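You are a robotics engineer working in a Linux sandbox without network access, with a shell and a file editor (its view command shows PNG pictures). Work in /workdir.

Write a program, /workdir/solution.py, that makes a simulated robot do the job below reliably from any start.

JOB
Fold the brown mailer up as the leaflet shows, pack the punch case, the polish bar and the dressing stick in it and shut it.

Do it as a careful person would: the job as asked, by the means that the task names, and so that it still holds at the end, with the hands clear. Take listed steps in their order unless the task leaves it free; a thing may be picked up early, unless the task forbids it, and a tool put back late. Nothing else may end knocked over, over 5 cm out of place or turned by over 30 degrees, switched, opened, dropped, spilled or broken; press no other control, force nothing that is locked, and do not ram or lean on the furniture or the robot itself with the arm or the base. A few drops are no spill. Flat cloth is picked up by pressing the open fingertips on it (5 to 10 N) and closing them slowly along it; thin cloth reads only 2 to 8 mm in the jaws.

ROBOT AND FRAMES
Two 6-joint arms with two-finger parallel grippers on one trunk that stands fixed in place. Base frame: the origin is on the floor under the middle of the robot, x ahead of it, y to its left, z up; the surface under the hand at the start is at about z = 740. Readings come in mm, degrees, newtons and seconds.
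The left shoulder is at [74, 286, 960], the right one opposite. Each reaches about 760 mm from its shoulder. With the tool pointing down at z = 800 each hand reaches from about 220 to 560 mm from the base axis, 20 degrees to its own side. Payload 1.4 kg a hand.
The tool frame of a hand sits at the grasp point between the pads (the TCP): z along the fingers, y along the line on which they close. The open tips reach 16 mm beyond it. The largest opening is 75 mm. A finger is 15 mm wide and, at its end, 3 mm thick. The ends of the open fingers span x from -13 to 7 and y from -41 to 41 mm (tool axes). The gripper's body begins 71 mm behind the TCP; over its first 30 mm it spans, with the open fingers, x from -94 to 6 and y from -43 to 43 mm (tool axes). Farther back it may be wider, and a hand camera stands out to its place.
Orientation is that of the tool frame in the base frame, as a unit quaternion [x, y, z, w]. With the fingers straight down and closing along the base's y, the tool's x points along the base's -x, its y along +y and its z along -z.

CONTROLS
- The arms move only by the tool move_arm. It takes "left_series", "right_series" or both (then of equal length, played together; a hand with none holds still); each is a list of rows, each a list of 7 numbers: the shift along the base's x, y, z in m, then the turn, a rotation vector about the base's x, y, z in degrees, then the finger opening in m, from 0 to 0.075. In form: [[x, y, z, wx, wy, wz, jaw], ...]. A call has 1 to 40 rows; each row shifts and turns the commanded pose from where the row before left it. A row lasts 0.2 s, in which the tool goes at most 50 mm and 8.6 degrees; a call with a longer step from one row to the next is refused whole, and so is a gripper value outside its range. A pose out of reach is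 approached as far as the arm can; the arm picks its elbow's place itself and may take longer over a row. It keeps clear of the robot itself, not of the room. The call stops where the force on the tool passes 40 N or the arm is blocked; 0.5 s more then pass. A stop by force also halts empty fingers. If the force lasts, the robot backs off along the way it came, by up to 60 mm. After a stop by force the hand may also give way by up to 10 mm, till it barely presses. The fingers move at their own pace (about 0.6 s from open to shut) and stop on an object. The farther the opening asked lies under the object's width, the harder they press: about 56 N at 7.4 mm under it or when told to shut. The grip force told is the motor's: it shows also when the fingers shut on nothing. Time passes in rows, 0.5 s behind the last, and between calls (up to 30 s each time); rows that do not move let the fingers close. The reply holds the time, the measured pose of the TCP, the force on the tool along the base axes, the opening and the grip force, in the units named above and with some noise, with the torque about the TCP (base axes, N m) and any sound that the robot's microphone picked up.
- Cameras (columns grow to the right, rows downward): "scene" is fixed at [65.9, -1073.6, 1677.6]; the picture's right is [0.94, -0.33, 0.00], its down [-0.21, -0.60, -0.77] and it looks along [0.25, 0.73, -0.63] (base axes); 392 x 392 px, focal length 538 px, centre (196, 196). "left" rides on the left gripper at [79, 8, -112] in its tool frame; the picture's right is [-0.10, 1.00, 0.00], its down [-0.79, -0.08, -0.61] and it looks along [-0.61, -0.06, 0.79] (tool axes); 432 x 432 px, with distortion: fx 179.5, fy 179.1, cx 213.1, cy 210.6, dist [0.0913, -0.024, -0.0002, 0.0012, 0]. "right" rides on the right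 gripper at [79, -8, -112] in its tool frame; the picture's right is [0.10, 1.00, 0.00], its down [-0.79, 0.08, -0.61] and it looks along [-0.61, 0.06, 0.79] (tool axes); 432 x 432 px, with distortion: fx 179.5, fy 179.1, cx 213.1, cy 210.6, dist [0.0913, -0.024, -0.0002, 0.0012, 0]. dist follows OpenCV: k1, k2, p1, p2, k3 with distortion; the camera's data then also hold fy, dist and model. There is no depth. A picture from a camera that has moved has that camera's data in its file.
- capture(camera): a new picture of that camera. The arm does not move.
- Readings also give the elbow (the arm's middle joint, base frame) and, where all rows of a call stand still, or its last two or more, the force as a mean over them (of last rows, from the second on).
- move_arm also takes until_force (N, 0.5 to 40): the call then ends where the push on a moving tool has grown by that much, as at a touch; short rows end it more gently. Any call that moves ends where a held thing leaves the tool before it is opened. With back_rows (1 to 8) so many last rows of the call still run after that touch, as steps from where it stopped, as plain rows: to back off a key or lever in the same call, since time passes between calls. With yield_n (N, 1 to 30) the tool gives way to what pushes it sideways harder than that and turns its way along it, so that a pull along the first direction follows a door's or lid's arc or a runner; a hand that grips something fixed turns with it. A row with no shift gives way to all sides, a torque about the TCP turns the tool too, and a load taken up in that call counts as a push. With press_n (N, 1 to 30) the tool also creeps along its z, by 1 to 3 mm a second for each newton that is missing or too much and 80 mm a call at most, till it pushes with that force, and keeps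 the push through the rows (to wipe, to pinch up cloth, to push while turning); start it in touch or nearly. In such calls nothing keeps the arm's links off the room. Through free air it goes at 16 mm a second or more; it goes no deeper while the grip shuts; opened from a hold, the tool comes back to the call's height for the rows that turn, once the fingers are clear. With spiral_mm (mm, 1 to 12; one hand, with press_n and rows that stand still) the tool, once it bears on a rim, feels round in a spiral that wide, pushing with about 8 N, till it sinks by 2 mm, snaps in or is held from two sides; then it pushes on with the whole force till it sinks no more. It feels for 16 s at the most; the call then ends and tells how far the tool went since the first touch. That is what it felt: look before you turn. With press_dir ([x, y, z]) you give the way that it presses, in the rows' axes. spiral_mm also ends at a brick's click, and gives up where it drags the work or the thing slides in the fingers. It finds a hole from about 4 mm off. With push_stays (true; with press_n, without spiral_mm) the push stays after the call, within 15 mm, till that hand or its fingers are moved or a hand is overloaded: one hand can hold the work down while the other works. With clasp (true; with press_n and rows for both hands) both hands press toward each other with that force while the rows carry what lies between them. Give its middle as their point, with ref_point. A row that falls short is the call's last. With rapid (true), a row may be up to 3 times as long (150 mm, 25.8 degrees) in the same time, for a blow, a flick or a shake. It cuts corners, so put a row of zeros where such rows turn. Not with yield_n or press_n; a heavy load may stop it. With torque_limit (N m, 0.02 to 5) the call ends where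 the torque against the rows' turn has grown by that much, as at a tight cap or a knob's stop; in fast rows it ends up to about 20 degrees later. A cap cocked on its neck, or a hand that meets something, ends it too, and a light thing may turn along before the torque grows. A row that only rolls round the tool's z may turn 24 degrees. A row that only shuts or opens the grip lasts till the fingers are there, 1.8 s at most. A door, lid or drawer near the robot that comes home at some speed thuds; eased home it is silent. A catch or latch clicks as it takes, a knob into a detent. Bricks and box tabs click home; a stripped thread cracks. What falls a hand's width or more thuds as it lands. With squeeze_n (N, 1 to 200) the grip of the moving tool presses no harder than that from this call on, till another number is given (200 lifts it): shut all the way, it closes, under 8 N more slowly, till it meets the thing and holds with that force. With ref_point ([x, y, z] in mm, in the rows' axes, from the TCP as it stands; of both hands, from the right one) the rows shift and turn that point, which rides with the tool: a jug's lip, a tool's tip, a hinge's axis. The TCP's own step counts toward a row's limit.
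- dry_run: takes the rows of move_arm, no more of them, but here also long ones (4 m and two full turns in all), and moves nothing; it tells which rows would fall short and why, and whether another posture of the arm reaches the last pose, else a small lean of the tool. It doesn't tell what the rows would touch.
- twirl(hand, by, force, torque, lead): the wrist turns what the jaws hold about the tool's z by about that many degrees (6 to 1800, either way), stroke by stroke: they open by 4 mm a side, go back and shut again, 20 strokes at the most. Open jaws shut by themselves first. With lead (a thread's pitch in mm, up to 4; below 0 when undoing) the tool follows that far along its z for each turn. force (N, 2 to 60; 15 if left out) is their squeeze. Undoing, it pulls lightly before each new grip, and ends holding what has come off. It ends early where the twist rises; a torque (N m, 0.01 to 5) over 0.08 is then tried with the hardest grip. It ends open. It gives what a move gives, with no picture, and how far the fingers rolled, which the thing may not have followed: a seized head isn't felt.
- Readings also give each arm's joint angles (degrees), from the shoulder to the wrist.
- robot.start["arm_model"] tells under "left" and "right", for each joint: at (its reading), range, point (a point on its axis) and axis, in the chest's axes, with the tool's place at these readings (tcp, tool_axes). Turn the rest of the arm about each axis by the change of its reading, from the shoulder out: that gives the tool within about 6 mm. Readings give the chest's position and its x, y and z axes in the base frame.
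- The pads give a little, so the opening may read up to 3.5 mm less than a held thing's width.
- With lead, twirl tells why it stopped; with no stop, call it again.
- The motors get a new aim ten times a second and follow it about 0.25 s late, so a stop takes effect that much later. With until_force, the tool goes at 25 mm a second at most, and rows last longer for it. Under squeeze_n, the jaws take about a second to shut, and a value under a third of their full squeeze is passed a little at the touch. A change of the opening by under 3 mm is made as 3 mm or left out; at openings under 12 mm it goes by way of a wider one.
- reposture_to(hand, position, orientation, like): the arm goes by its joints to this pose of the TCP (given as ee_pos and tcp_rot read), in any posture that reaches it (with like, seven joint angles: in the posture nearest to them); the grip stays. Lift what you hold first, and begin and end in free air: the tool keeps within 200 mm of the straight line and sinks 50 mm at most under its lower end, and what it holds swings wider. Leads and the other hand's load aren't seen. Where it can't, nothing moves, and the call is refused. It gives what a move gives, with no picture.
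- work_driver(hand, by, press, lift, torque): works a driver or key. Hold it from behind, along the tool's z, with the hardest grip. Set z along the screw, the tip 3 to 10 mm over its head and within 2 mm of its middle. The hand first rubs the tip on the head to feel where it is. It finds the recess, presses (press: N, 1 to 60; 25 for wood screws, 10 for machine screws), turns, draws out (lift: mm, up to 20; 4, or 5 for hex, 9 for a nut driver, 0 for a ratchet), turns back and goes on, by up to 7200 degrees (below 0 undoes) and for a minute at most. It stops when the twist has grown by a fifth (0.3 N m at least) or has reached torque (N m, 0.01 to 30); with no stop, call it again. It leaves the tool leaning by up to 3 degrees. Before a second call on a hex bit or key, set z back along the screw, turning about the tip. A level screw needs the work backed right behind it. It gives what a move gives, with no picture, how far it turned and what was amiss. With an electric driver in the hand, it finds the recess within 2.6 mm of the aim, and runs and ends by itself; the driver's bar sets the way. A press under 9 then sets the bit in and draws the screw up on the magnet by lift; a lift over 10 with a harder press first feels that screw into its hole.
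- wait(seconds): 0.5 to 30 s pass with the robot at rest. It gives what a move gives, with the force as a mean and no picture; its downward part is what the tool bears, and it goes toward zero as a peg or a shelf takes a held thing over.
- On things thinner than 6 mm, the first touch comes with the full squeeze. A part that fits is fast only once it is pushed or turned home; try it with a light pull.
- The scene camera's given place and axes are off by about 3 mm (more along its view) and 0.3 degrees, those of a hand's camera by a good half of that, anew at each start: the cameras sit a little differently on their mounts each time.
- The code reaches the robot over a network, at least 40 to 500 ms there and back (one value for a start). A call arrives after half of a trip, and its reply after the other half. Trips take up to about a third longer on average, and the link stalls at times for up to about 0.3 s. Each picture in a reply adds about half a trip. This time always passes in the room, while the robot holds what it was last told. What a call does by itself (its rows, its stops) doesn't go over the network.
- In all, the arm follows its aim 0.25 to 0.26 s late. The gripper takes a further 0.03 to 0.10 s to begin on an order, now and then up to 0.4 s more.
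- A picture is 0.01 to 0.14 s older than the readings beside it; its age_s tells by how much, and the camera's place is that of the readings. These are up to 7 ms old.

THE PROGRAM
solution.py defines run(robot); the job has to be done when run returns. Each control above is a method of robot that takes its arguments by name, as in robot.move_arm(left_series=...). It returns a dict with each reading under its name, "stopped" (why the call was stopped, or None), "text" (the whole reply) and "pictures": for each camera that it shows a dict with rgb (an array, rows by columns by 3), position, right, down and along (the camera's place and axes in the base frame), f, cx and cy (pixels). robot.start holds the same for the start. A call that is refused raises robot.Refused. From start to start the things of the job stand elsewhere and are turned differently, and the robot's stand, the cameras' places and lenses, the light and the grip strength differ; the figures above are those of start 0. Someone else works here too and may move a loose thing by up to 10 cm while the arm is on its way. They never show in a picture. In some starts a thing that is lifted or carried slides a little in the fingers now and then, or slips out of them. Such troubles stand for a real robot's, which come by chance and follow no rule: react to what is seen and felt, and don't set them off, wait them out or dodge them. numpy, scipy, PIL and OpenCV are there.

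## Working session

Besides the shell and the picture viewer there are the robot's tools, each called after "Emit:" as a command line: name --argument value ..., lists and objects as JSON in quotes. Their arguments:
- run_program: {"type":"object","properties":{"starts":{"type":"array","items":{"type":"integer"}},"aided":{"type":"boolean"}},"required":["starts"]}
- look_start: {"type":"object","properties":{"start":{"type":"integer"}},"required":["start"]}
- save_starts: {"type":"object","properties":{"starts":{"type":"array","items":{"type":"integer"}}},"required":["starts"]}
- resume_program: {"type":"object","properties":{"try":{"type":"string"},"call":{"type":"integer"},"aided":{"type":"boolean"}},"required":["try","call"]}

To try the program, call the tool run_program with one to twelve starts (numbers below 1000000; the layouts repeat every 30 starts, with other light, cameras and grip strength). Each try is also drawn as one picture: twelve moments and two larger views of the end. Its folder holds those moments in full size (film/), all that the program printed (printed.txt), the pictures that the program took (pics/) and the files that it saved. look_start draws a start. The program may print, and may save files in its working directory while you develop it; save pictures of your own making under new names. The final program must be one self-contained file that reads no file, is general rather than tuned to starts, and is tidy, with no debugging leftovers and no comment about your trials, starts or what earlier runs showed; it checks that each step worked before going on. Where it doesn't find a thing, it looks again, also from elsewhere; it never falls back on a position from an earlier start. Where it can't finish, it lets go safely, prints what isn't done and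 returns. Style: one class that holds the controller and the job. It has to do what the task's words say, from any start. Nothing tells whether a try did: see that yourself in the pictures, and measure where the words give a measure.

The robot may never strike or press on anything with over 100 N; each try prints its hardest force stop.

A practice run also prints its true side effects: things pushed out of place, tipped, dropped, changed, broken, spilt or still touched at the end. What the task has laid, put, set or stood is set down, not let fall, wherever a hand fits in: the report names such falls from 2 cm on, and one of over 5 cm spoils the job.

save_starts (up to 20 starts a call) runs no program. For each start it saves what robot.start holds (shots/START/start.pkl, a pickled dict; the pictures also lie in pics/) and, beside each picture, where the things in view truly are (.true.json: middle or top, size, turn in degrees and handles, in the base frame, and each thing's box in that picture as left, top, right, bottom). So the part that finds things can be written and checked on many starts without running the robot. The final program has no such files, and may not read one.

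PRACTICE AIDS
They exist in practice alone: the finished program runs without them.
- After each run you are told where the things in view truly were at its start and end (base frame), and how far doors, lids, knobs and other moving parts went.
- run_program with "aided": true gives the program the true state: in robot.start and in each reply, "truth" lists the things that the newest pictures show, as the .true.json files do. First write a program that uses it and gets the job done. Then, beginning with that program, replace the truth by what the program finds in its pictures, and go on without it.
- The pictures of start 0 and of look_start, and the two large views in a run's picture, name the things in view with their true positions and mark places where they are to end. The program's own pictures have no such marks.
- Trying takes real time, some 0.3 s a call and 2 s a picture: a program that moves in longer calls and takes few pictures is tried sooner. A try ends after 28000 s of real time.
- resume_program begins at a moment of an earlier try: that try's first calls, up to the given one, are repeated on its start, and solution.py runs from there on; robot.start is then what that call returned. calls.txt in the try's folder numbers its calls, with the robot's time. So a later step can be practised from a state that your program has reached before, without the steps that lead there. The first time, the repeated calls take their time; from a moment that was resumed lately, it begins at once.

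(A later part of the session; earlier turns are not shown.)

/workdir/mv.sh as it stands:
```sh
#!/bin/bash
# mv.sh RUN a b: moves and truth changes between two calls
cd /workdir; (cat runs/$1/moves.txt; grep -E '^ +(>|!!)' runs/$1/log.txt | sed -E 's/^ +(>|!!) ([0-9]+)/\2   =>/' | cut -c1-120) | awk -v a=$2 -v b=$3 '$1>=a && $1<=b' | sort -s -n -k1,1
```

```bash
cd /workdir && cat src/a_head.py src/c_arm.py
```

```text
"""Folds the brown mailer as its leaflet shows, packs three things in it and shuts it.

Lengths are in mm, angles in degrees, forces in N and moments in N m.  A side is +1 (left) or -1
(right) and names a hand as well as a half of the mailer.  The mailer frame lies on the table under
the middle of the mailer's bottom, with x toward the lid and y to the left.
"""
import re
from collections import Counter, namedtuple
from contextlib import suppress
from itertools import permutations, product

import cv2
import numpy as np
from scipy.linalg import block_diag
from scipy.optimize import least_squares
from scipy.spatial.transform import Rotation

SIDES = (1, -1)
HAND = {1: "left", -1: "right"}
TABLE = 740.0
UP = np.array([0.0, 0.0, 1.0])
ZERO = np.zeros(3)
EYE = np.eye(3)
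CELL = 5.0                       # the floor map, of where the table is free, has cells of this size
CELLS = np.stack(np.meshgrid(np.arange(80, 900, CELL), np.arange(-600, 601, CELL), [TABLE], indexing="ij"), -1)[:, :, 0]


def rot(vector):
    return cv2.Rodrigues(np.radians(np.asarray(vector, float)))[0]


def rot_vector(matrix):
    return Rotation.from_matrix(matrix).as_rotvec(degrees=True)


def rx(angle):
    return rot((angle, 0, 0))


def ry(angle):
    return rot((0, angle, 0))


def rz(angle):
    return rot((0, 0, angle))


def sin(angle):
    return np.sin(np.radians(angle))


def cos(angle):
    return np.cos(np.radians(angle))


def bearing(x, y):
    return np.degrees(np.arctan2(y, x))


def norm(vectors):
    return np.linalg.norm(vectors, axis=-1)


def unit(vectors):
    return vectors / (norm(vectors)[..., None] + 1e-9)


def sweep(start, end, step):
    """Evenly spaced values after start, up to and including end."""
    return np.linspace(start, end, int(np.ceil(abs(end - start) / step + 1e-6)) + 1)[1:]


# ---------------------------------------------------------------------------------------- the arms

DOWN = np.diag([-1.0, 1.0, -1.0])
TIP = (-1, 0, 16)                # middle of the shut fingertips, in tool axes
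CORNER = (7, 0, 16)              # their corner on the camera's side
ON_PACK = (-15, 0, 16)           # where the middle of a held pack is
UPPER_ARM, FOREARM, ELBOW_KINK, WRIST = 264.0, 252.24, 13.76, 74.0
JOINT_LOW = np.array([-148, -88, 20, -88, 2, -118])
JOINT_HIGH = np.array([173, 118, 175, 88, 178, 118])
STIFFNESS = np.radians([80, 80, 80, 10, 10, 10])             # N m for each degree
STICTION = np.array([0.20, 0.40, 0.28, 0.26, 0.26, 0.22])    # what a joint trails by
FLEX = np.array([0, 0.04, 0.04, 0.28, 0.6, 0.1])             # degrees for each N m, beyond what the motor reads
HANG = np.array([0, 0.08, 0.03, 0.14, 0.06, 0.25])           # the play that weight takes up
BACKLASH = np.array([0.11, 0.04, 0.05, 0.05, 0.01, 0.04])    # the play that motion takes up
WEIGHTS = np.array([11.3, 6.2, 7.0, 6.9])                    # at the elbow, the wrist's two joints and the hand
# Likely size of an arm's errors: joint zeros, shift and turn of its foot, shift and turn of its camera.
ARM_ERROR = np.array([0.5, 1, 1, 2, 2, 2] + [6] * 3 + [0.5] * 3 + [2] * 3 + [0.2] * 3)

# Poses from which the hands picture the flat blank: fingertip x, y, z, lean back, lean out, turn.
SURVEY = [(370, 190, 930, 8, 35, 0), (300, 80, 900, -10, 70, 30), (340, 240, 810, -10, 40, 70),
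          (400, 200, 820, -10, -10, 30), (300, 160, 940, 10, -10, 10), (400, 100, 820, 40, 10, 30),
          (380, 100, 820, 40, 40, -90), (340, 160, 900, 20, 0, -120), (400, 390, 950, 0, 0, -90),
          (380, 120, 820, 10, 60, -110), (320, 160, 860, 30, 70, -30), (400, 280, 860, 40, 70, 30),
          (420, 160, 820, -10, 10, -50)]
# Poses from which they keep track of the mailer; at the last they wait.
LOOKOUTS = [(360, 230, 930, 10, 22, -75), (290, 130, 900, 25, 15, -20), SURVEY[0]]
# Poses from which they look for what has gone out of sight.
SEARCH = [(400, 390, 950, 0, 0, -90), (370, 260, 950, 15, 10, -90), (370, 300, 930, 30, 0, 0),
          (300, 300, 930, -10, 0, 0)]

# Where a hand is to be.  jaw None keeps the opening; load is the force and moment it is to exert.
Pose = namedtuple("Pose", "tcp axes jaw load", defaults=(None, np.zeros(6)))
# A hand's picture, with the links' angles and the camera's given place and axes in the tool frame.
Shot = namedtuple("Shot", "side q picture mount mount_axes")


def arm_foot(side):
    return np.array([60.0, 300.0 * side, 960.0])


def arm_chain(side, q):
    """A point on each joint's axis, the axes, and the tool's place and axes at these joint angles."""
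    swing = rz(-side * q[0])
    shoulder = arm_foot(side) + swing @ (20, 0, 0)
    elbow = shoulder + swing @ ry(q[1]) @ UP * UPPER_ARM
    pitch = elbow + swing @ ry(q[1] + q[2] - ELBOW_KINK) @ UP * FOREARM
    pitched = swing @ ry(q[1] + q[2] + q[3] - 180)
    wrist = pitch - pitched[:, 2] * WRIST
    tilted = pitched @ rx(side * (q[4] - 90))
    tool = tilted @ rz(side * q[5]) @ DOWN
    points = np.array([arm_foot(side), shoulder, elbow, pitch, wrist, wrist])
    axes = np.array([-side * UP, *[swing[:, 1]] * 3, side * pitched[:, 0], side * tilted[:, 2]])
    return points, axes, wrist + tool @ (44, 0, 166.3), tool


def tool_at(side, q):
    return arm_chain(side, q)[2:]


def joints_for(side, tcp, axes):
    """Joint angles for a tool pose; beyond the arm's reach, those of the stretched arm."""
    wrist = tcp - axes @ (44, 0, 166.3) - arm_foot(side)
    swing = bearing(*wrist[:2])
    pitch, tilt, roll = Rotation.from_matrix(rz(-swing) @ axes @ DOWN).as_euler("YXZ", degrees=True)
    out, high = norm(wrist[:2]) - 20 + WRIST * sin(pitch), wrist[2] + WRIST * cos(pitch)
    bend = (out ** 2 + high ** 2 - UPPER_ARM ** 2 - FOREARM ** 2) / (2 * UPPER_ARM * FOREARM)
    bend = np.degrees(np.arccos(np.clip(bend, -1, 1)))
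    shoulder = bearing(high, out) - bearing(UPPER_ARM + FOREARM * cos(bend), FOREARM * sin(bend))
    elbow = bend + ELBOW_KINK
    return np.array([-side * swing, shoulder, elbow, pitch + 180 - shoulder - elbow,
                     90 + side * tilt, side * roll])


def sag(side, q):
    """How far the links hang beyond what the motors read."""
    points, axes, tcp, tool = arm_chain(side, q)
    loads = np.vstack([points[2:5], tcp + tool @ (-40, 0, -90)])
    levers = np.array([WEIGHTS[first:] @ (loads[first:] - point) for first, point in zip((0, 0, 1, 2, 3, 3), points)])
    torque = (levers[:, 0] * axes[:, 1] - levers[:, 1] * axes[:, 0]) / 1000
    return FLEX * torque + HANG * np.tanh(torque / 0.1)


def true_tool(side, q, error):
    """Where the tool really is when the links stand at q."""
    tcp, axes = tool_at(side, q + error[:6])
    turn = rot(error[9:12])
    return arm_foot(side) + turn @ (tcp - arm_foot(side)) + error[6:9], turn @ axes


def true_camera(shot, error):
    """Where a hand's camera really was for a shot, and its axes."""
    tcp, axes = true_tool(shot.side, shot.q, error)
    return tcp + axes @ (shot.mount + error[12:15]), axes @ rot(error[15:]) @ shot.mount_axes


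def hand_pose(point, turn=EYE, jaw=None, spot=TIP, force=ZERO, moment=ZERO):
    """The hand, turned from straight down, with its spot (tool axes) at point and exerting force there."""
    axes = turn @ DOWN
    lever = axes @ spot
    return Pose(np.asarray(point) - lever, axes, jaw, np.r_[force, moment + np.cross(lever, force) / 1000])


def posture(side, x, y, z, back, out, yaw, jaw=0):
    """A pose told for the left hand and mirrored for the right."""
    return hand_pose((x, y * side, z), ry(-back) @ rx(-side * out) @ rz(side * yaw), jaw)


def drawn_back(pose, distance):
    return Pose(pose.tcp - distance * pose.axes[:, 2], pose.axes, pose.jaw)


def lifted(pose, height):
    return Pose(pose.tcp + height * UP, pose.axes, pose.jaw)


# -------------------------------------------------------------------------------------- the mailer

HALF = 1.5                       # half the card's thickness
Panel = namedtuple("Panel", "parent hinge axis outline")
Frames = namedtuple("Frames", "turns shifts")


def draw_blank():
    """The panels of the flat blank, parents first.  A positive angle folds a panel up."""
    def whole(left):
        return left + [(x, -y) for x, y in left[::-1]]

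    panels = {
        "base": (None, (0, 0), (0, 0), whole([(-59, 98), (59, 98)])),
        "front": ("base", (-59, 0), (0, 1),
                  whole([(-121.5, 0.5), (-124.4, 7.1), (-131.5, 10), (-131.5, 95), (-59, 95)])),
        "back": ("base", (59, 0), (0, -1), whole([(59, 95), (131.7, 95)])),
        "lid": ("back", (131.7, 0), (0, -1), whole([(131.7, 87.3), (246.7, 87.3)])),
        "tuck": ("lid", (246.7, 0), (0, -1), whole([(246.7, 85), (290, 83), (305, 78), (311, 70), (313, 60)])),
    }
    ear = [(130, 95), (127.5, 125), (113.5, 150.3), (65, 150.3), (61.5, 146.5), (61.5, 95)]
    wing = [(133.5, 87.3), (135.5, 100), (140, 110), (147, 120), (157, 131), (170, 143), (181, 152),
            (216, 152), (238, 87.3)]
    inner = [(56, 178.2), (54.3, 249.3), (41, 249.3), (41, 253), (21, 253), (21, 249.3)]
    halves = {
        "front ear": ("front", 95, [(-x, y) for x, y in ear]),
        "back ear": ("back", 95, ear),
        "wing": ("lid", 87.3, wing),
        "outer": ("base", 98, [(-59.7, 98), (-59.7, 171.3), (59.7, 171.3), (59.7, 98)]),
        "top": ("outer", 171.3, [(-57, 171.3), (-57, 178.2), (57, 178.2), (57, 171.3)]),
        "inner": ("top", 178.2, inner + [(-x, y) for x, y in inner[::-1]]),
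    }
    for side in SIDES:
        for name, (parent, hinge, outline) in halves.items():
            panels[name, side] = ((parent, side) if parent in halves else parent, (0, side * hinge), (side, 0),
                                  [(x, side * y) for x, y in outline])
    return {name: Panel(parent, np.array([*hinge, HALF]), np.array([*axis, 0.0]), np.array(outline, float))
            for name, (parent, hinge, axis, outline) in panels.items()}


PANELS = draw_blank()
NUMBER = {name: number for number, name in enumerate(PANELS)}
CREASES = list(PANELS)[1:]
FLAT = dict.fromkeys(CREASES, 0.0)
LOCKED = {"outer": 90.0, "top": 87.0, "inner": 93.0, "front ear": 90.0, "back ear": 90.0}
# The packs in the order of the task, with their length, width and height.
PACKS = {"punch case": (125, 42, 17), "polish bar": (110, 36, 17), "dressing stick": (100, 25, 17)}
# The colours and sizes by which a pack is known.  The stick's label is hidden once it has tumbled.
GUISES = {"punch case": [("red", PACKS["punch case"])], "polish bar": [("blue", PACKS["polish bar"])],
          "dressing stick": [("yellow", PACKS["dressing stick"]), ("grey", (100, 17, 25)), ("grey", (100, 25, 17))]}
# How the hand leans back, leans out and turns while it pushes an ear in, by the ear's angle.
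EAR_LEANS = {"back": [(-20, 0, 35, 30), (45, 5, 35, 35), (90, 22, 32, 52), (130, 30, 30, 65), (155, 32, 30, 70)],
             "front": [(-20, 10, 25, 55), (45, 10, 22, 58), (90, 8, 20, 65), (155, 2, 22, 70)]}
WALL_UP, EAR_IN, WING_IN, LID_SHUT = 62, 68, 78, 80          # angles from which a fold counts as made


def wall_moment(angle):
    return 0.0052 * (0.4 * angle + 8)


def lid_moment(angle):
    return np.interp(angle, (0, 13, 60, 90), (0, 0.16, 0.19, 0.25))


def tuck_moment(angle):
    """What it takes to bend the tuck flap on from where its first bend left it."""
    return np.interp(angle, (40, 79, 114), (0, 0.22, 0.26))


def mailer_frame(place):
    return rz(place[2]), np.array([place[0], place[1], TABLE])


def panel_frames(place, angles):
    """For each panel the turn and shift that take its points of the flat blank to the base frame.

    With its back wall only a little bent, the blank rests on its heavier end, the lid.
    """
    def hinged(name, parent, angle):
        fold, hinge = rot(PANELS[name].axis * angle), PANELS[name].hinge
        return parent[0] @ fold, parent[0] @ (hinge - fold @ hinge) + parent[1]

    frames = {"base": hinged("back", mailer_frame(place), -angles["back"] * (0 < angles["back"] < 35))}
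    for name in CREASES:
        frames[name] = hinged(name, frames[PANELS[name].parent], angles[name])
    return Frames(*map(np.array, zip(*frames.values())))


def placed(frames, panels, points):
    """Where points of the flat blank are, each on the panel of that number."""
    return np.einsum("nij,nj->ni", frames.turns[panels], points) + frames.shifts[panels]


def lineage(name):
    """The creases that move a panel."""
    return [] if name == "base" else [name] + lineage(PANELS[name].parent)


def rim_samples(outline, step):
    """Points along a polygon and the outward normals there."""
    winding = np.sign(cv2.contourArea(outline.astype(np.float32), True))
    points, normals = [], []
    for a, b in zip(outline, np.roll(outline, -1, 0)):
        count = round(norm(b - a) / step)
        points += [[*(a + (b - a) * (i + 0.5) / count), HALF] for i in range(count)]
        normals += [winding * unit(np.array([b[1] - a[1], a[0] - b[0], 0]))] * count
    return np.array(points), np.array(normals)


def draw_stencil():
    """The flat blank in cells of 1 mm, by y and x from -STENCIL_MIDDLE on, each with its panel's number."""
    stencil = np.full((2 * STENCIL_MIDDLE + 1,) * 2, 255, np.uint8)
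    for name, panel in PANELS.items():
        cv2.fillPoly(stencil, [np.int32(np.round(16 * (panel.outline + STENCIL_MIDDLE)))], NUMBER[name], shift=4)
    return stencil


STENCIL_MIDDLE = 320
STENCIL = draw_stencil()
RIM, RIM_OUT = map(np.vstack, zip(*[rim_samples(panel.outline, 6) for panel in PANELS.values()]))
RIM_PANEL = np.repeat(range(len(PANELS)), [len(rim_samples(panel.outline, 6)[0]) for panel in PANELS.values()])
CORNERS = np.insert(np.vstack([panel.outline for panel in PANELS.values()]), 2, HALF, axis=1)
CORNER_PANEL = np.repeat(range(len(PANELS)), [len(panel.outline) for panel in PANELS.values()])


def first_hit(eye, points, frames):
    """The panel (-1: none) that the ray from eye through each point meets first, and how far along."""
    start, ray = (eye - frames.shifts[:, None]) @ frames.turns, (points - eye) @ frames.turns
    along = (HALF - start[..., 2]) / (ray[..., 2] + 1e-9)
    x, y = (np.clip(start[..., i] + along * ray[..., i] + STENCIL_MIDDLE + 0.5, 0, 2 * STENCIL_MIDDLE).astype(int)
            for i in (0, 1))
    along[(STENCIL[y, x] != np.arange(len(PANELS))[:, None]) | (along < 0)] = np.inf
    return np.where(along.min(0) < np.inf, along.argmin(0), -1), along.min(0)

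class Packer:
    """Drives the two arms, keeps track of the mailer and the packs, and does the job."""

    def __init__(self, robot):
        self.robot, self.reading = robot, robot.start
        self.error = {side: np.zeros(len(ARM_ERROR)) for side in SIDES}
        self.aim, self.sent, self.trend, self.trim = {}, {}, {}, {}
        for side in SIDES:
            self.take_over(side)
        self.clicks, self.busy = 0, 1
        self.place, self.angles = np.array([340.0, 0.0, 0.0]), dict(FLAT)
        self.packs, self.packed, self.clicked, self.locked = {}, [], [], []
        self.lead, self.stations, self.floor = -1, {}, None
        self.tries = Counter()

    # ---------------------------------------------------------------------------------- controller

    def read_tool(self, side):
        return (np.array(self.reading[HAND[side] + "_ee_pos"]),
                Rotation.from_quat(self.reading[HAND[side] + "_tcp_rot"]).as_matrix())

    def opening(self, side):
        return self.reading[HAND[side] + "_gripper_width"]

    def grip_force(self, side):
        return self.reading[HAND[side] + "_gripper_force"]

    def joints(self, side):
        return joints_for(side, *self.read_tool(side)) - BACKLASH * self.trend[side]

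    def links(self, side):
        return self.joints(side) + sag(side, self.joints(side))

    def pose(self, side):
        return Pose(*true_tool(side, self.links(side), self.error[side]))

    def joints_to(self, side, pose):
        """What the joints read when the hand is truly at this pose."""
        error, foot = self.error[side], arm_foot(side)
        back = rot(-error[9:12])
        q = joints_for(side, foot + back @ (pose.tcp - error[6:9] - foot), back @ pose.axes) - error[:6]
        return q - sag(side, q)

    def take_over(self, side):
        """Goes on from where the hand is measured to be, as the robot does after a stop."""
        jaw = self.aim[side].jaw if side in self.aim else self.opening(side)
        self.trend[side], self.trim[side] = np.zeros(6), np.zeros(6)
        self.aim[side], self.sent[side] = self.pose(side)._replace(jaw=jaw), self.read_tool(side)

    def catch_up(self, side):
        """Where a free hand has come to rest shows how far the robot's command has strayed from the one sent."""
        (tcp, axes), (sent, sent_axes) = tool_at(side, self.joints(side) + STICTION * self.trend[side]), self.sent[side]
        share = np.interp(norm(tcp - sent), (3, 10), (0.3, 1))
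        self.sent[side] = sent + share * (tcp - sent), rot(share * rot_vector(axes @ sent_axes.T)) @ sent_axes

    def row_to(self, side, pose):
        """The next row.  It leads the soft joints by what friction and the load hold them back."""
        q = self.joints_to(side, pose)
        self.trend[side] = np.clip(self.trend[side] + 10 * (q - self.joints_to(side, self.aim[side])), -1, 1)
        points, axes, tcp, _ = arm_chain(side, q)
        torque = np.cross(axes, (tcp - points) / 1000) @ pose.load[:3] + axes @ pose.load[3:]
        lead = STICTION * self.trend[side] + self.trim[side] + torque / STIFFNESS
        tcp, axes = tool_at(side, np.clip(q + lead, JOINT_LOW, JOINT_HIGH))
        shift, turn = tcp - self.sent[side][0], rot_vector(axes @ self.sent[side][1].T)
        self.aim[side], self.sent[side] = pose, (tcp, axes)
        return np.r_[shift / 1000, turn, np.clip(pose.jaw, 0, 75) / 1000]

    def play(self, steps, squeeze=None):
        """Runs each hand through its poses, one to a row.  Raises when the arm meets something hard."""
        options = {} if squeeze is None else {"squeeze_n": squeeze}
        done, count = 0, max(map(len, steps.values()))
        while done < count:
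            series, marks = {side: [] for side in steps}, []
            while done < count and len(marks) < 32:
                rows = {side: self.row_to(side, poses[min(done, len(poses) - 1)]) for side, poses in steps.items()}
                parts = 1 + int(max(max(norm(row[:3]) / 0.048, norm(row[3:6]) / 8.4) for row in rows.values()))
                done += 1
                marks += [done] * parts
                for side, row in rows.items():
                    series[side] += [[*(row[:6] / parts), row[6]]] * parts
            self.reading = self.robot.move_arm(
                **{HAND[side] + "_series": rows for side, rows in series.items()}, **options)
            text, stopped = self.reading["text"], self.reading["stopped"]
            self.clicks += "click" in text
            emptied = re.search(r"stopped in row (\d+).*left the tool", text)
            if emptied:
                done, count, options = marks[min(int(emptied[1]), len(marks)) - 1], count + 2 - len(steps), {}
                steps = {side: steps.get(side, [self.aim[side]]) for side in SIDES}
            for side in SIDES:
                if stopped or (f"{HAND[side]} hand out of reach" in text and not self.aim[side].load.any()):
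                    self.take_over(side)
            if stopped and not emptied:
                raise RuntimeError(f"the arm was stopped: {stopped}")

    def move(self, side, *path, other=(), speed=35, rows=None, hold=0, squeeze=None):
        """Moves a hand (and the other one with it) in straight lines, at speed mm a row or in rows rows each."""
        steps, self.busy = {}, side
        for hand, poses in ((side, path), (-side, other)):
            start = self.aim[hand]
            for end in poses:
                shift, turn = end.tcp - start.tcp, rot_vector(end.axes @ start.axes.T)
                load, jaw = end.load - start.load, start.jaw if end.jaw is None else end.jaw
                count = rows or int(np.ceil(max(1, norm(shift) / speed, norm(turn) / 7 + norm(load[:3]) / 5)))
                steps.setdefault(hand, []).extend(
                    Pose(start.tcp + u * shift, rot(u * turn) @ start.axes, jaw, start.load + u * load)
                    for u in np.linspace(0, 1, count + 1)[1:])
                start = steps[hand][-1]
        self.play({hand: poses + poses[-1:] * hold for hand, poses in steps.items()}, squeeze)

    def travel(self, side, *path, other=(), hold=0):
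        """Moves through free air, joint by joint."""
        steps = {}
        for hand, poses in ((side, path), (-side, other)):
            start = self.aim[hand]
            for end in poses:
                self.trim[hand] = np.zeros(6)
                q0, q1 = joints_for(hand, *start[:2]), joints_for(hand, *end[:2])
                count = 1 + int(max(abs(q1 - q0).max() / 7, norm(end.tcp - start.tcp) / 35))
                jaw = start.jaw if end.jaw is None else end.jaw
                steps.setdefault(hand, []).extend(
                    Pose(*tool_at(hand, q), jaw) for q in np.linspace(q0, q1, count + 1)[1:])
                start = steps[hand][-1]
        self.play({hand: poses + poses[-1:] * hold for hand, poses in steps.items()})

    def settle(self, side):
        """Corrects, in free air, what the hand is off its aim, coming up to it anew each time."""
        aim = self.aim[side]
        for _ in range(3):
            if norm(self.pose(side).tcp - aim.tcp) > 1.5:
                self.trim[side] += 0.7 * (self.joints_to(side, aim) - self.joints(side))
                self.move(side, *[drawn_back(aim, distance) for distance in (6, 6, 3, 0)], rows=1, hold=1)

    def grip(self, side, jaw, squeeze=200, hold=3):
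        self.move(side, self.aim[side]._replace(jaw=jaw), hold=hold, squeeze=squeeze)
```

```bash
cd /workdir && cat src/d_eye.py src/g_job.py
```

```text
    # -------------------------------------------------------------------------------------- seeing

    def shoot(self, side):
        picture = self.robot.capture(camera=HAND[side])["pictures"][HAND[side]]
        tcp, axes = self.read_tool(side)
        return Shot(side, self.links(side), picture, axes.T @ (picture["position"] - tcp),
                    axes.T @ np.column_stack([picture["right"], picture["down"], picture["along"]]))

    def view(self, shot):
        return make_view(shot.picture, *true_camera(shot, self.error[shot.side]))

    def lookout(self, side):
        """Where a hand waits, with the mailer in its camera's view."""
        return posture(side, *LOOKOUTS[-1], 75)

    def both_to(self, spec):
        """Both hands to a posture, in free air."""
        self.travel(1, posture(1, *spec, 75), other=[posture(-1, *spec, 75)], hold=2)
        for side in SIDES:
            self.catch_up(side)

    def withdraw(self):
        self.both_to(LOOKOUTS[-1])

    def shots_from(self, postures):
        shots = []
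        for spec in postures:
            self.both_to(spec)
            shots += [self.shoot(side) for side in SIDES]
        if postures[-1] != LOOKOUTS[-1]:
            self.withdraw()
        return shots

    def calibrate(self, shots):
        """Finds the flat blank and the arms' errors.  Tells whether the pictures agree on them."""
        self.place = max((search_place([self.view(shot)], (340, 0, 0), FLAT, 200, 50) for shot in shots[:2]),
                         key=lambda found: found[1])[0]
        for reach in (60, 0):
            sightings = []
            for shot in shots:
                view = self.view(shot)
                taken = search_place([view], self.place, FLAT, reach, 12)[0] if reach else self.place
                view, information, agreeing = fit_camera(view, taken)
                if agreeing > 40:
                    sightings.append((shot, view, information, taken))
            if len(sightings) < len(shots) / 2:
                return False
            self.error, self.place, misses = fit_arms(sightings, self.error, self.place)
        return np.sum(misses < 6) > 0.7 * len(shots)

    def look(self, before, troubled=False):
        """Finds out what has come of a step: the angles it was to give, those before it, or others."""
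        fixed = [(part, side) for part in LOCKED for side in self.locked]
        changed = [name for name in CREASES if self.angles[name] != before[name]]
        guesses = [self.angles] + [before] * any(abs(self.angles[name] - before[name]) > 20 for name in changed)
        changed += [wall for wall in ("front", "back") if before[wall] > 5]
        views = []
        for postures in (LOOKOUTS, SEARCH):
            views = [self.view(shot) for shot in self.shots_from(postures)][::-1] + views
            unsure = [name for name in CREASES if name not in fixed and (troubled or name in changed)]
            _, place, angles = max((track_mailer(views, self.place, guess, unsure, fixed) for guess in guesses),
                                   key=lambda found: found[0])
            if outline_found(views, place, angles) > 0.45:
                self.place, self.angles = place, angles
                return
            troubled = True
        raise RuntimeError("the mailer is not to be seen")

    def side_of(self, name):
        return 1 if self.packs[name][1] > self.place[1] else -1

    def leaning_toward(self, side, point):
        """How the hand is turned to work at a point of the table: along the arm, and away from the mailer."""
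        out = point - arm_foot(side)[:2]
        aside = np.interp(side * (point[1] - self.place[1]), (180, 280), (35, 0)) * (self.angles["back"] > 30)
        return rz(bearing(*out)) @ ry(-np.interp(norm(out), (170, 300, 500, 625), (-20, 0, 15, 42))) @ rx(-side * aside)

    def sees_pack(self, name, side, pose):
        self.travel(side, pose, other=[self.lookout(-side)], hold=2)
        view, near = self.view(self.shoot(side)), norm(CELLS[..., :2] - self.packs[name][:2]) < 130
        for colour, size in GUISES[name]:
            score, place = find_pack(view, self.floor & (near | (colour != "grey")), colour, size)
            if score > 0.7:
                self.packs[name] = np.array(place)
                return True
        return False

    def look_for(self, name):
        """Finds a pack from above its last known place.  If it is not there, first from farther off."""
        def seen_from_above():
            side, point = self.side_of(name), self.packs[name][:2]
            point = point + 35 * unit(point - arm_foot(side)[:2])
            touching = hand_pose((*point, TABLE), self.leaning_toward(side, point), 75)
            return self.sees_pack(name, side, drawn_back(touching, 130))

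        if not seen_from_above():
            sides = self.side_of(name), -self.side_of(name)
            if not any(self.sees_pack(name, side, posture(side, *spec, 75)) for side in sides for spec in SEARCH):
                raise RuntimeError(f"the {name} is not to be seen")
            seen_from_above()

    def sees_inside(self, side, name, level):
        """Whether this pack's colour shows inside the box."""
        view, (turn, origin) = self.view(self.shoot(side)), mailer_frame(self.place)
        grid = np.stack(np.meshgrid(np.arange(-54, 55, 3), np.arange(-84, 85, 3), [level + PACKS[name][2]]), -1)
        return 9 * sample(paint(view, GUISES[name][0][0]), project(view, grid[:, :, 0] @ turn.T + origin)).sum() > 300


    # ------------------------------------------------------------------------------------- the job

    def get_ready(self):
        """Finds the blank, the arms' errors, the free table and the packs, and chooses where to work."""
        for _ in range(3):
            shots = self.shots_from(SURVEY)
            if self.calibrate(shots):
                break
        else:
            raise RuntimeError("the flat mailer is not to be seen")
        views = [self.view(shot) for shot in shots]
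        self.floor = map_floor(views, self.place)
        for name in PACKS:
            score, self.packs[name] = max(find_pack(view, self.floor, *GUISES[name][0]) for view in views)
            self.packs[name] = np.array(self.packs[name] if score > 0.6 else self.place)
            self.look_for(name)
        ahead = CELLS[:, 0, 0][self.floor[:, abs(CELLS[0, :, 1]) < 150].mean(1) > 0.6]
        edge, end = ahead[0], ahead[np.argmax(np.diff(ahead, append=9999) > 30)]
        taken = CELLS[0, :, 1][self.floor[abs(CELLS[:, 0, 0] - 395) < 70].mean(0) < 0.7]
        middle = max(0, taken[taken < 0].max(initial=-600) + 340) + min(0, taken[taken > 0].min(initial=600) - 320)
        self.lead = side = 1 if self.place[1] - 3 * self.place[2] + 10 * middle > 0 else -1
        swing = np.interp(end, (630, 690), (38, 22))
        self.stations = {
            "front": np.array([max(min(385, end - 346 + 1.25 * swing), edge + 135), 40 * side, -swing * side]),
            "back": np.array([max(min(355, end - 322), edge + 70), 45 * side, -4 * side]),
            "sides": np.array([390, middle, 0]),
        }

    def at_station(self, station, what, action):
        """The step itself if the blank lies where it is done, else the slide that takes it there."""
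        off = self.place - self.stations[station]
        if norm(off[:2]) < 16 and abs(off[2]) < 4.5:
            return what, action
        shift = self.carry_to if self.angles["front"] > WALL_UP else self.slide_to
        return f"take the blank to where I {what}", lambda: shift(self.stations[station])

    def with_room(self, what, action):
        """A step that needs the table free beside the mailer.  If it has failed, a pack may lie there."""
        check = "see whether there is room to " + what
        if self.tries[check] < self.tries[what]:
            return check, lambda: [self.look_for(name) for name in PACKS]
        return self.pack_in_the_way() or self.at_station("sides", what, action)

    def note_locks(self):
        """A side wall is locked when its tabs have clicked and it stays up by itself."""
        for side in self.clicked:
            if side not in self.locked and self.angles["outer", side] > 80:
                self.locked.append(side)
                self.angles.update({(part, side): angle for part, angle in LOCKED.items()})

    def next_step(self):
        """The first step of the leaflet that is not done as things stand: its name and how it is done."""
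        angles = self.angles
        for wall, side in product(("front", "back"), SIDES):
            if not self.locked and 35 < angles[wall] < WALL_UP + 6 and angles[wall + " ear", side] > 50:
                return f"stand the {wall} wall up", lambda: self.stand_wall(side, wall)
        if not self.locked and angles["front"] < WALL_UP:
            if angles["front"] >= 6:
                return self.at_station("front", "raise the front wall", self.raise_front)
            return self.pack_in_the_way() or self.at_station("front", "crease the front wall", self.crease_front)
        ears_out = max(angles["front ear", side] for side in SIDES) < 20
        if ears_out and angles["front"] < 78 and not self.tries["press the front wall over"]:
            return self.at_station("front", "press the front wall over", self.raise_front)
        if not self.locked and angles["back"] < WALL_UP:
            return self.at_station("back", "raise the back wall", self.raise_back)
        loose = [side for side in SIDES if side not in self.locked]
        for side in loose:
            if min(angles["front ear", side], angles["back ear", side]) < EAR_IN:
                return self.at_station("sides", f"fold the {HAND[side]} ears in", lambda: self.fold_ears(side))
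        for side in loose:
            if angles["outer", side] + angles["top", side] + angles["inner", side] < 10:
                return self.with_room(f"crease the {HAND[side]} wall", lambda: self.crease_side(side))
        if loose:
            side, rolling = loose[-1], f"roll the {HAND[loose[-1]]} wall in"
            if not self.locked and angles["front"] < 82 and self.tries["square the front wall"] <= self.tries[rolling]:
                return "square the front wall", lambda: self.stand_wall(-side, "front")
            return self.with_room(rolling, lambda: self.roll_side(side))
        if not self.tries["seat the first wall"]:
            return self.at_station("sides", "seat the first wall", lambda: self.seat_side(self.locked[0]))
        for name in PACKS:
            if name not in self.packed:
                return self.at_station("sides", "pack the " + name, lambda: self.pack(name))
        if angles["lid"] > LID_SHUT:
            return None
        for side in SIDES:
            if angles["wing", side] < WING_IN:
                return self.at_station("sides", f"bend the {HAND[side]} wing", lambda: self.fold_wing(side))
        if angles["tuck"] < 28:
            return self.at_station("sides", "bend the tuck flap", self.bend_tuck)
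        return "shut the lid", self.shut_lid

    def let_go(self):
        """Takes the load off both hands, opens them and draws them clear, the one that holds the mailer last."""
        for side in (self.busy, -self.busy):
            self.take_over(side)
            here = self.aim[side]
            if here.tcp[2] < TABLE + 170 or self.opening(side) > 1:
                self.grip(side, min(75, self.opening(side) + 25))
                self.move(side, drawn_back(self.aim[side], 90), speed=20)

    def work(self):
        """Does step after step, each time the first that the pictures show as not done."""
        self.get_ready()
        while step := self.next_step():
            (what, action), before, troubled = step, dict(self.angles), False
            self.tries[what] += 1
            if self.tries[what] > 7:
                raise RuntimeError(f"I cannot {what}")
            try:
                action()
            except (RuntimeError, self.robot.Refused) as trouble:
                print(f"Trouble as I {what}: {trouble}")
                troubled = True
                self.let_go()
            self.withdraw()
            self.look(before, troubled)
            self.note_locks()

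    def undone(self):
        jobs = ["fold the mailer up"] * (len(self.locked) < 2)
        jobs += [f"pack the {name}" for name in PACKS if name not in self.packed]
        return ", ".join(jobs + ["shut the mailer"])

    def run(self):
        try:
            self.work()
            print("The mailer is folded up, packed and shut.")
        except (RuntimeError, self.robot.Refused) as trouble:
            print(f"I stop because {trouble}. Not done: {self.undone()}.")
            with suppress(RuntimeError, self.robot.Refused):
                self.let_go()
                self.withdraw()


def run(robot):
    Packer(robot).run()
```

```bash
cd /workdir && sed -n 1,250p src/e_fold.py
```

```text
    # ---------------------------------------------------------------------------- holds on the card

    def at(self, point, turn=EYE, jaw=None, spot=TIP, force=ZERO, moment=ZERO):
        """Like hand_pose, in the mailer frame."""
        frame, origin = mailer_frame(self.place)
        return hand_pose(origin + frame @ point, frame @ turn, jaw, spot, frame @ force, frame @ moment)

    def tip(self, side):
        """Where a hand's fingertips are in the mailer frame."""
        (frame, origin), pose = mailer_frame(self.place), self.pose(side)
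        return (pose.tcp + pose.axes @ TIP - origin) @ frame

    def on_panel(self, name, angles, point, depth=HALF):
        """Where a point of the flat blank is at these crease angles, and its panel's axes (mailer frame)."""
        turn, shift = (part[NUMBER[name]] for part in panel_frames(ZERO, {**self.angles, **angles}))
        return turn @ (*point, depth) + shift - TABLE * UP, turn

    def face_grip(self, side, name, angles, point, azimuth, jaw=None, force=ZERO, through=None, moment=ZERO):
        """The jaws on both faces of a panel, the hand lying in its plane toward azimuth."""
        tip, turn = self.on_panel(name, angles, point)
        z, y = -rz(azimuth)[:, 0], -side * UP
        lever = ZERO if through is None else through - tip
        axes = turn @ np.column_stack([np.cross(y, z), y, z])
        return self.at(tip, axes @ DOWN, jaw, TIP, force, moment + np.cross(lever, force) / 1000)

    def poke(self, name, angles, point, turn, force=0.0, down=0.0):
        """The shut fingertips against a panel's outer face, pushing to fold it."""
        tip, axes = self.on_panel(name, angles, point, 0)
        inward, tool = axes[:, 2], turn @ DOWN
        tip = tip - inward * (8 * abs(tool[:, 0] @ inward) + 3 * abs(tool[:, 1] @ inward))
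        return self.at(tip, turn, 0, TIP, force * (inward - down * UP))

    def hold_down(self, side, point, turn, force, way=UP, spot=CORNER):
        """Sets the shut fingertips down along way and keeps them pressing.  Returns the way back."""
        def above(distance, press=0):
            return self.at(point + distance * way, turn, 0, spot, -press * UP)

        clear = min(115, 190 - 1.7 * point[2])
        self.travel(side, above(clear))
        self.move(side, above(8), speed=20)
        self.settle(side)
        self.move(side, above(0), above(0, force), speed=4, hold=1)
        return above(0), above(clear)

    def hold_bottom(self, side, force):
        """Holds the mailer by its bottom, reaching in under the standing lid."""
        turn = ry(-23) @ rx(-4 * side)
        return self.hold_down(side, np.array([-12, 37 * side, 2]), turn, force, turn[:, 2])

    def pinch(self, side, hinge, azimuth, length, top, tilt=0, inset=3, heavy=False):
        """Tips up a flat panel between one fingertip on its crease and one at its edge.

        Only friction holds the first fingertip, so it presses hard and the hand draws toward the crease.
        Returns the pose as a function of height, lean and opening, and whether the panel came along.
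        """
        landing, hard, squeeze, weight = (-3, 27, 16, 4) if heavy else (-2.2, 22, 12, 2.5)
        inward, shut = rz(azimuth)[:, 0], length - inset - 1.5
        point, wide = np.array([*hinge, 0]) - inset * inward, min(75, shut + 8)

        def pose(height, lean, jaw=None, span=wide, press=0, draw=0, lift=0):
            back = tilt + max(0, tilt) * max(0, lean - 10) / 15
            turn = rz(azimuth) @ ry(lean) @ rx(side * back) @ rz(90 * side)
            spot = ({1: 7, 0: -1, -1: -9}[np.sign(tilt)], -side * span / 2, 16)
            return self.at(point + height * UP, turn, jaw, spot, draw * inward - press * UP,
                           np.cross(turn[:, 1] * side * span, lift * UP) / 1000)

        def pinching(lean):
            return pose(0, lean, shut - 17, shut, np.interp(lean, (15, 45), (hard, 15)),
                        np.interp(lean, (15, 35), (4.5, 0)), np.interp(lean, (0, 7), (0, weight)))

        self.move(side, pose(30, landing, wide))
        self.move(side, pose(8, landing), speed=15)
        self.settle(side)
        self.move(side, pose(0, landing), pose(0, landing, None, wide, hard), speed=4, hold=1)
        self.move(side, *map(pinching, [landing] * 4 + [*sweep(landing, 0, 0.5)]), rows=1, squeeze=12)
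        self.move(side, *map(pinching, [0.5, 1, 2, 4, 7, *sweep(7, top, 5)]), squeeze=squeeze)
        return pose, self.grip_force(side) > 4

    # ------------------------------------------------------------------------------------- folding

    def slide_to(self, goal):
        """Slides the flat blank to a place with a fingertip on each side wall."""
        start, press = self.place.copy(), 7

        def pose(side, place, height=2, down=0.0, pull=ZERO):
            near = min(start[0] - side * 210 * sin(start[2]), goal[0] - side * 210 * sin(goal[2]))
            frame, origin = mailer_frame(place)
            return hand_pose(origin + frame @ (np.clip(270 - near, -15, 45), 210 * side, height),
                             rx(-8 * side) @ rz(-45 * side), 0, TIP, pull - down * UP)

        def both(*stages, **options):
            self.move(1, *[pose(1, *stage) for stage in stages],
                      other=[pose(-1, *stage) for stage in stages], **options)

        def path(side):
            way = pose(side, goal).tcp - pose(side, start).tcp
            return [pose(side, start + share * (goal - start), 2, press, 0.6 * press * way / max(6, norm(way)))
                    for share in (0, *sweep(0, 1, 10 / farthest))]

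        farthest = max(norm(pose(side, goal).tcp - pose(side, start).tcp) for side in SIDES)
        self.travel(1, pose(1, start, 110), other=[pose(-1, start, 110)])
        both((start, 14))
        both((start,), (start, 2, press), rows=3)
        self.move(1, *path(1), other=path(-1), rows=1, hold=2)
        both((goal, 2, press / 2), (goal,), (goal, 14), rows=2)
        both((goal, 110))
        self.place = np.array(goal, float)

    def carry_to(self, goal):
        """Takes the blank to a place by its standing front wall."""
        side = self.lead

        def pose(wall, jaw=None, out=0):
            return self.face_grip(-side, "front", {"front": wall}, (-104 - out, 40 * side), 180, jaw)

        def aside():
            above = pose(84, 50, 75)
            return above._replace(tcp=above.tcp + (0, 130 * side, 0))

        self.travel(side, aside(), pose(self.angles["front"], 50, 75))
        self.move(side, pose(self.angles["front"]), speed=20)
        self.grip(side, 0, hold=4)
        if self.opening(side) > 1:
            self.place = np.array(goal, float)
            self.move(side, pose(88), speed=12, hold=1)
            self.angles["front"] = 84
        self.grip(side, 30, hold=2)
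        self.move(side, pose(88, None, 75), aside())

    def crease_front(self):
        """Tips the front wall up far enough for a fingertip to get behind its edge."""
        side = self.lead
        self.travel(side, self.at((-97, 68 * side, 110), rz(90 * side), 75))
        pose, _ = self.pinch(side, (-59, 68 * side), 0, 72.5, 38)
        self.move(side, pose(3, 38, 75), hold=2, squeeze=200)
        self.move(side, pose(15, 27), pose(26, 5), pose(100, 0))
        self.angles["front"] = 13

    def raise_front(self):
        """Hooks the front wall up and presses it far over, so that it springs back to upright."""
        side, start, top = self.lead, self.angles["front"], 156

        def pose(angle, radius, depth=0.0, jaw=28.0, inward=0.0, onward=0.0, down=0.0, clear=0.0):
            out, over = -ry(angle)[:, 0], ry(angle)[:, 2]
            point = np.array([-59, 68 * side, HALF]) + radius * out - (HALF + clear) * over
            return self.at(point, rz(90 * side), jaw, (-1, side * jaw / 2, 16 - depth),
                           onward * over - inward * out - down * UP)

        def hook(angle, radius=72.5, share=1.0, clear=0.0):
            return pose(angle, radius, np.interp(angle, (60, 85), (9, 14)), np.interp(angle, (60, 85), (75, 28)),
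                        share * np.interp(angle, (40, 80), (4, 0)), share * wall_moment(angle) / 0.0725, 0, clear)

        start = min(start, 80)
        before = hook(start, 80, 0, 8 * sin(start))
        self.travel(side, lifted(before, 90), other=[self.at((20, -110 * side, 130), rx(25 * side), 0)])
        self.move(side, lifted(before, 12))
        release = self.hold_down(-side, np.array([18, -20 * side, 2]), ry(6) @ rx(20 * side), 17,
                                 unit(np.array([0.2, -0.7 * side, 1])), TIP)
        self.settle(side)
        self.move(side, before, speed=5)
        self.move(side, pose(start, 72.5, 9, before.jaw, 4 * (start < 60)), speed=4, hold=1)
        self.move(side, *[hook(angle) for angle in sweep(start, 85, 5)])
        self.move(side, *[pose(angle, 59, onward=wall_moment(angle) / 0.059) for angle in sweep(85, 135, 6)])
        self.move(side, pose(137, 59, onward=3.5, down=4.5), rows=3)
        self.move(-side, *release)
        self.move(side, pose(146, 59, onward=6, down=8), pose(top, 59, onward=10, down=12), rows=4, hold=2)
        self.move(side, *[pose(angle, 59, down=(angle - 83) / 10) for angle in (top, 148, 140, 132, 125)])
        self.move(side, *[pose(angle, 59) for angle in (110, 95, 85)], pose(85, 130), speed=30)
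        self.angles.update({"front": 83, ("front ear", 1): -8, ("front ear", -1): -8})

    def raise_back(self):
        """One hand tips the back wall up, the other takes it by an ear and turns it far over."""
        side, top = self.lead, 153
        start = self.angles["back"] if self.angles["back"] > 40 else 58
        ear = ("back ear", -side)

        def hold(angle, jaw=None, out=0, moment=0.0, down=0.0):
            bend = np.interp(angle, (58, 80, 105, 135, 145, 155), (5, 0, 0, -9, -19, -42))
            couple = moment / 0.118
            through = np.array([59 * (down - couple) / (down + couple + 1e-9), -95 * side, 0])
            return self.face_grip(-side, ear, {"back": angle, ear: bend}, (112 + 0.44 * out, -side * (131 + 0.9 * out)),
                                  -63 * side, jaw, -(couple + down) * UP, through)

        def turning(angle):
            binding = np.interp(angle, (137, 143, 155), (0, 0.25, 0.5))
            return hold(angle, None, 0, wall_moment(angle) + binding, np.interp(angle, (135, 145), (2, 5)))

        pinched = None
        if self.angles["back"] <= 40:
            self.travel(side, self.at((-20, 117 * side, 140), EYE, 75), self.at((90, 117 * side, 90), rz(-90 * side)))
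            pinched, held = self.pinch(side, (59, 117 * side), 180, 69.5, start + 1, -3, 6, heavy=True)
            if not held:
                self.move(side, pinched(25, start), pinched(50, 0), pinched(100, 0, 75), squeeze=200)
                self.angles["back"] += 6
                return
            self.angles["back"] = start
        self.travel(-side, hold(start, 36, 32))
        self.move(-side, hold(start), speed=20)
        self.grip(-side, 0)
        held = self.opening(-side) > 1
        if pinched:
            self.move(side, pinched(3, start, 75), other=[turning(start)], hold=2)
            self.move(side, pinched(25, start - 5), self.at((20, 215 * side, 130), rx(-25 * side) @ rz(-90 * side), 0))
        if held:
            self.move(-side, *map(turning, [*sweep(start, 135, 5), *sweep(135, top, 1.5)]), hold=2)
            self.move(-side, *[hold(angle, down=np.interp(angle, (85, 148), (0, 4)))
                               for angle in (top, *sweep(top, 86, 10))], hold=1)
            self.angles["back"] = 83
        self.grip(-side, 36, hold=2)
        self.move(-side, hold(86 if held else start, None, 32))

    def fold_ears(self, side):
        """Pushes the ears of one side far in, so that they come to rest square to their walls."""
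        release = self.hold_bottom(-side, 15)
        for wall in ("back", "front"):
            if self.angles[wall + " ear", side] < EAR_IN:
                self.fold_ear(side, wall)
        self.travel(side, self.lookout(side))
        self.move(-side, *release)

    def fold_ear(self, side, wall):
        name, (end, top) = (wall + " ear", side), {"back": (1, 166), "front": (-1, 155)}[wall]
        start, standing = self.angles[name] - 40, min(self.angles[wall], 84)
        stages, *leans = np.array(EAR_LEANS[wall]).T

        def pose(angle, height, force=0.0):
            back, out, yaw = (np.interp(angle, stages, lean) for lean in leans)
            return self.poke(name, {wall: standing, name: angle}, (end * (59 + height), 142 * side),
                             ry(-back) @ rx(-side * out) @ rz(side * yaw), force, 0.6 * (angle > 55))

        def push(angle):
            return 0.032 * (0.4 * max(angle, 0) + 8) * (angle > -5)

        self.travel(side, drawn_back(pose(start, 24), 100))
        self.move(side, pose(start, 24), speed=20)
        self.settle(side)
        self.move(side, *[pose(angle, np.interp(angle, (55, top), (24, 13)), push(angle))
                          for angle in [*sweep(start, 130, 6), *sweep(130, top, 4)]], hold=2)
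        self.move(side, *[pose(angle, np.interp(angle, (95, top), (9, 13)), push(top) * (angle - 85) / (top - 85))
                          for angle in sweep(top, 95, 7.5)], pose(72, 10), drawn_back(pose(72, 10), 100))
        self.angles[name] = 85

    def ear_grip(self, side, wall, angle, jaw=None, down=0):
        end = 1 if wall == "back" else -1
        point = np.array([59 * end, 96 * side, HALF]) + ry(-end * (angle - 78)) @ (-25 * end, 0, 47)
        turn = ry(-29 - end * (4 + 0.6 * (angle - 78)))
        return self.at(point, turn, jaw, TIP, -down * UP, np.array([0, -0.015 * end * down, 0]))

    def take_ear(self, side, wall):
        """Takes a standing wall by its ear, or by the side wall round it."""
```

```bash
cd /workdir && ./mv.sh 125_start81 116 152; ls runs/125_start81 runs/125_start81/film
```

```text
116 both_to:809 l at[191 232 190] e[0.1 -0.9 -0.6] r[0 0 0] F[-2 1 0] j74.8/0 r at[75 -130 190] e[1.3 0.2 -0.2] r[0 0 0] F[-2 2 -1] j74.5/0
119 slide_to:999 l at[45 210 110] e[1.4 0.8 0.3] r[0 0 1] F[0 1 0] j0.0/37 r at[-15 -210 110] e[0.8 -0.6 0.7] r[0 0 0] F[4 -1 2] j0.0/39
120 slide_to:1000 l at[45 210 14] e[0.7 0.9 -0.4] r[0 0 0] F[0 2 2] j0.0/37 r at[-15 -210 14] e[-2.9 0.2 -1.2] r[0 0 0] F[-4 0 1] j0.0/38
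121 slide_to:1001 l at[45 210 2] e[0.3 2.3 -1. ] r[0 0 0] F[0 0 5] j0.0/37 r at[-15 -210 2] e[-2.3 0.4 -1.7] r[0 0 0] F[0 1 7] j0.0/38
121   => ["left hand out of reach, approached as far as the arm can: row 6 (row 6: the arm would meet the robot's body; 
122 slide_to:1002 l at[49 238 2] e[-4.4 -26.1 -1.3] r[0 0 0] F[0 -1 5] j0.0/38 r at[138 -176 2] e[-153.9 -32.7 -1.9] r[0 0 0] F[-8 1 9] j0.0/39
122   => ["left hand out of reach, approached as far as the arm can: row 1 (row 1: the arm would meet the robot's body; 
123 slide_to:1003 l at[49 238 14] e[5.6 -57.8 -0.6] r[-6 -1 0] F[-2 2 -2] j0.0/37 r at[138 -176 14] e[-148.8 -37.7 6.7] r[0 -1 0] F[0 1 -2] j0.0/38
124 slide_to:1004 l at[49 238 110] e[5.3 -57.4 -0.3] r[-6 -1 0] F[0 2 -2] j0.0/37 r at[138 -176 110] e[-150.2 -37.4 6.3] r[0 -1 0] F[-1 0 -3] j0.0/39
125 both_to:809 l at[176 154 190] e[-16.7 -53.1 -3.7] r[-5 -3 3] F[-2 1 -1] j75.1/0 r at[-58 -145 190] e[-151. 12.5 5.9] r[-2 -1 0] F[1 -1 -1] j74.5/0
126 both_to:809 l at[193 192 190] e[0.2 -1.1 2.2] r[0 0 0] F[1 0 1] j75.1/0 r at[-91 -170 190] e[-3.3 0.3 -0.4] r[0 1 0] F[2 -2 0] j74.5/0
129 both_to:809 l at[76 156 160] e[1.4 -1.2 2.5] r[0 0 0] F[1 -2 1] j75.1/0 r at[-84 -48 160] e[-1.4 -0.7 1.2] r[0 0 0] F[1 -1 0] j74.5/0
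132 both_to:809 l at[176 154 190] e[0.2 -2.3 -0.8] r[0 0 0] F[-2 2 0] j75.1/0 r at[-58 -145 190] e[-1. -0.2 -1.6] r[0 0 0] F[-2 1 0] j74.5/0
135 slide_to:999 l at[45 210 110] e[1.5 -0.8 1.3] r[0 0 0] F[-1 2 -1] j0.0/39 r at[-15 -210 110] e[0.6 0. 1.1] r[0 0 0] F[2 -1 -1] j0.0/39
136 slide_to:1000 l at[45 210 14] e[1.8 -0.6 1.3] r[0 0 0] F[0 0 3] j0.0/39 r at[-15 -210 14] e[-0.5 -0.2 0.2] r[0 0 0] F[0 1 1] j0.0/38
137 slide_to:1001 l at[45 210 2] e[0.2 1.6 -1. ] r[1 0 0] F[-1 1 7] j0.0/38 r at[-15 -210 2] e[-0.4 1. -1.8] r[0 0 0] F[2 -1 7] j0.0/39
138 slide_to:1002 l at[49 242 2] e[-4.4 -30. -1.4] r[1 0 0] F[-1 0 7] j0.0/38 r at[138 -173 2] e[-152. -35.8 -2.1] r[0 0 0] F[-7 1 8] j0.0/39
138   => ["left hand out of reach, approached as far as the arm can: row 1 (row 1: the arm would meet the robot's body; 
139 slide_to:1003 l at[49 242 14] e[5.6 -58.8 -2.6] r[-5 -2 0] F[1 0 -1] j0.0/38 r at[138 -173 14] e[-149.2 -39.6 7. ] r[0 -1 0] F[0 0 -2] j0.0/39
139   => m=[266 -99  17]
140 slide_to:1004 l at[49 242 110] e[5.4 -59.4 -1.2] r[-5 -1 0] F[1 1 -3] j0.0/38 r at[138 -173 110] e[-149.7 -39.9 4.9] r[0 -1 0] F[2 -1 -2] j0.0/39
141 both_to:809 l at[176 154 190] e[-17.8 -57. -3.5] r[-4 -2 3] F[-2 1 -2] j74.8/0 r at[-58 -145 190] e[-150.9 8.3 5.9] r[-2 -1 0] F[2 -1 0] j75.1/0
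142 both_to:809 l at[193 192 190] e[2.6 0.7 1.6] r[0 1 0] F[2 -2 0] j74.8/0 r at[-91 -170 190] e[-2.9 1.9 0.2] r[0 1 -1] F[1 0 1] j75.1/0
145 both_to:809 l at[76 156 160] e[2. -2.2 1.5] r[-1 0 0] F[0 -1 0] j74.8/0 r at[-84 -48 160] e[-0.6 1. 1.5] r[0 0 0] F[1 0 1] j75.1/0
148 both_to:809 l at[176 154 190] e[0.7 -0.2 -0.8] r[0 0 0] F[-4 1 -1] j74.8/0 r at[-58 -145 190] e[-2.2 0.6 -0.5] r[0 0 0] F[-1 1 0] j75.1/0
151 slide_to:999 l at[45 210 110] e[1.2 1.2 1.2] r[0 0 0] F[0 4 -1] j0.0/34 r at[-15 -210 110] e[-1.2 -0.5 -0.1] r[0 0 0] F[3 0 0] j0.0/37
152 slide_to:1000 l at[45 210 14] e[0.4 1.5 0.5] r[0 0 0] F[-1 3 2] j0.0/34 r at[-15 -210 14] e[-0.2 0.6 -0.8] r[0 0 0] F[-1 0 2] j0.0/37
runs/125_start81:
calls.txt
film
film.png
log.txt
moves.txt
pics
printed.txt
rec.pkl
solution.py

runs/125_start81/film:
00_0s.png
01_13s.png
02_30s.png
03_63s.png
04_82s.png
05_102s.png
06_131s.png
07_159s.png
08_188s.png
09_225s.png
10_265s.png
11_305s.png
```

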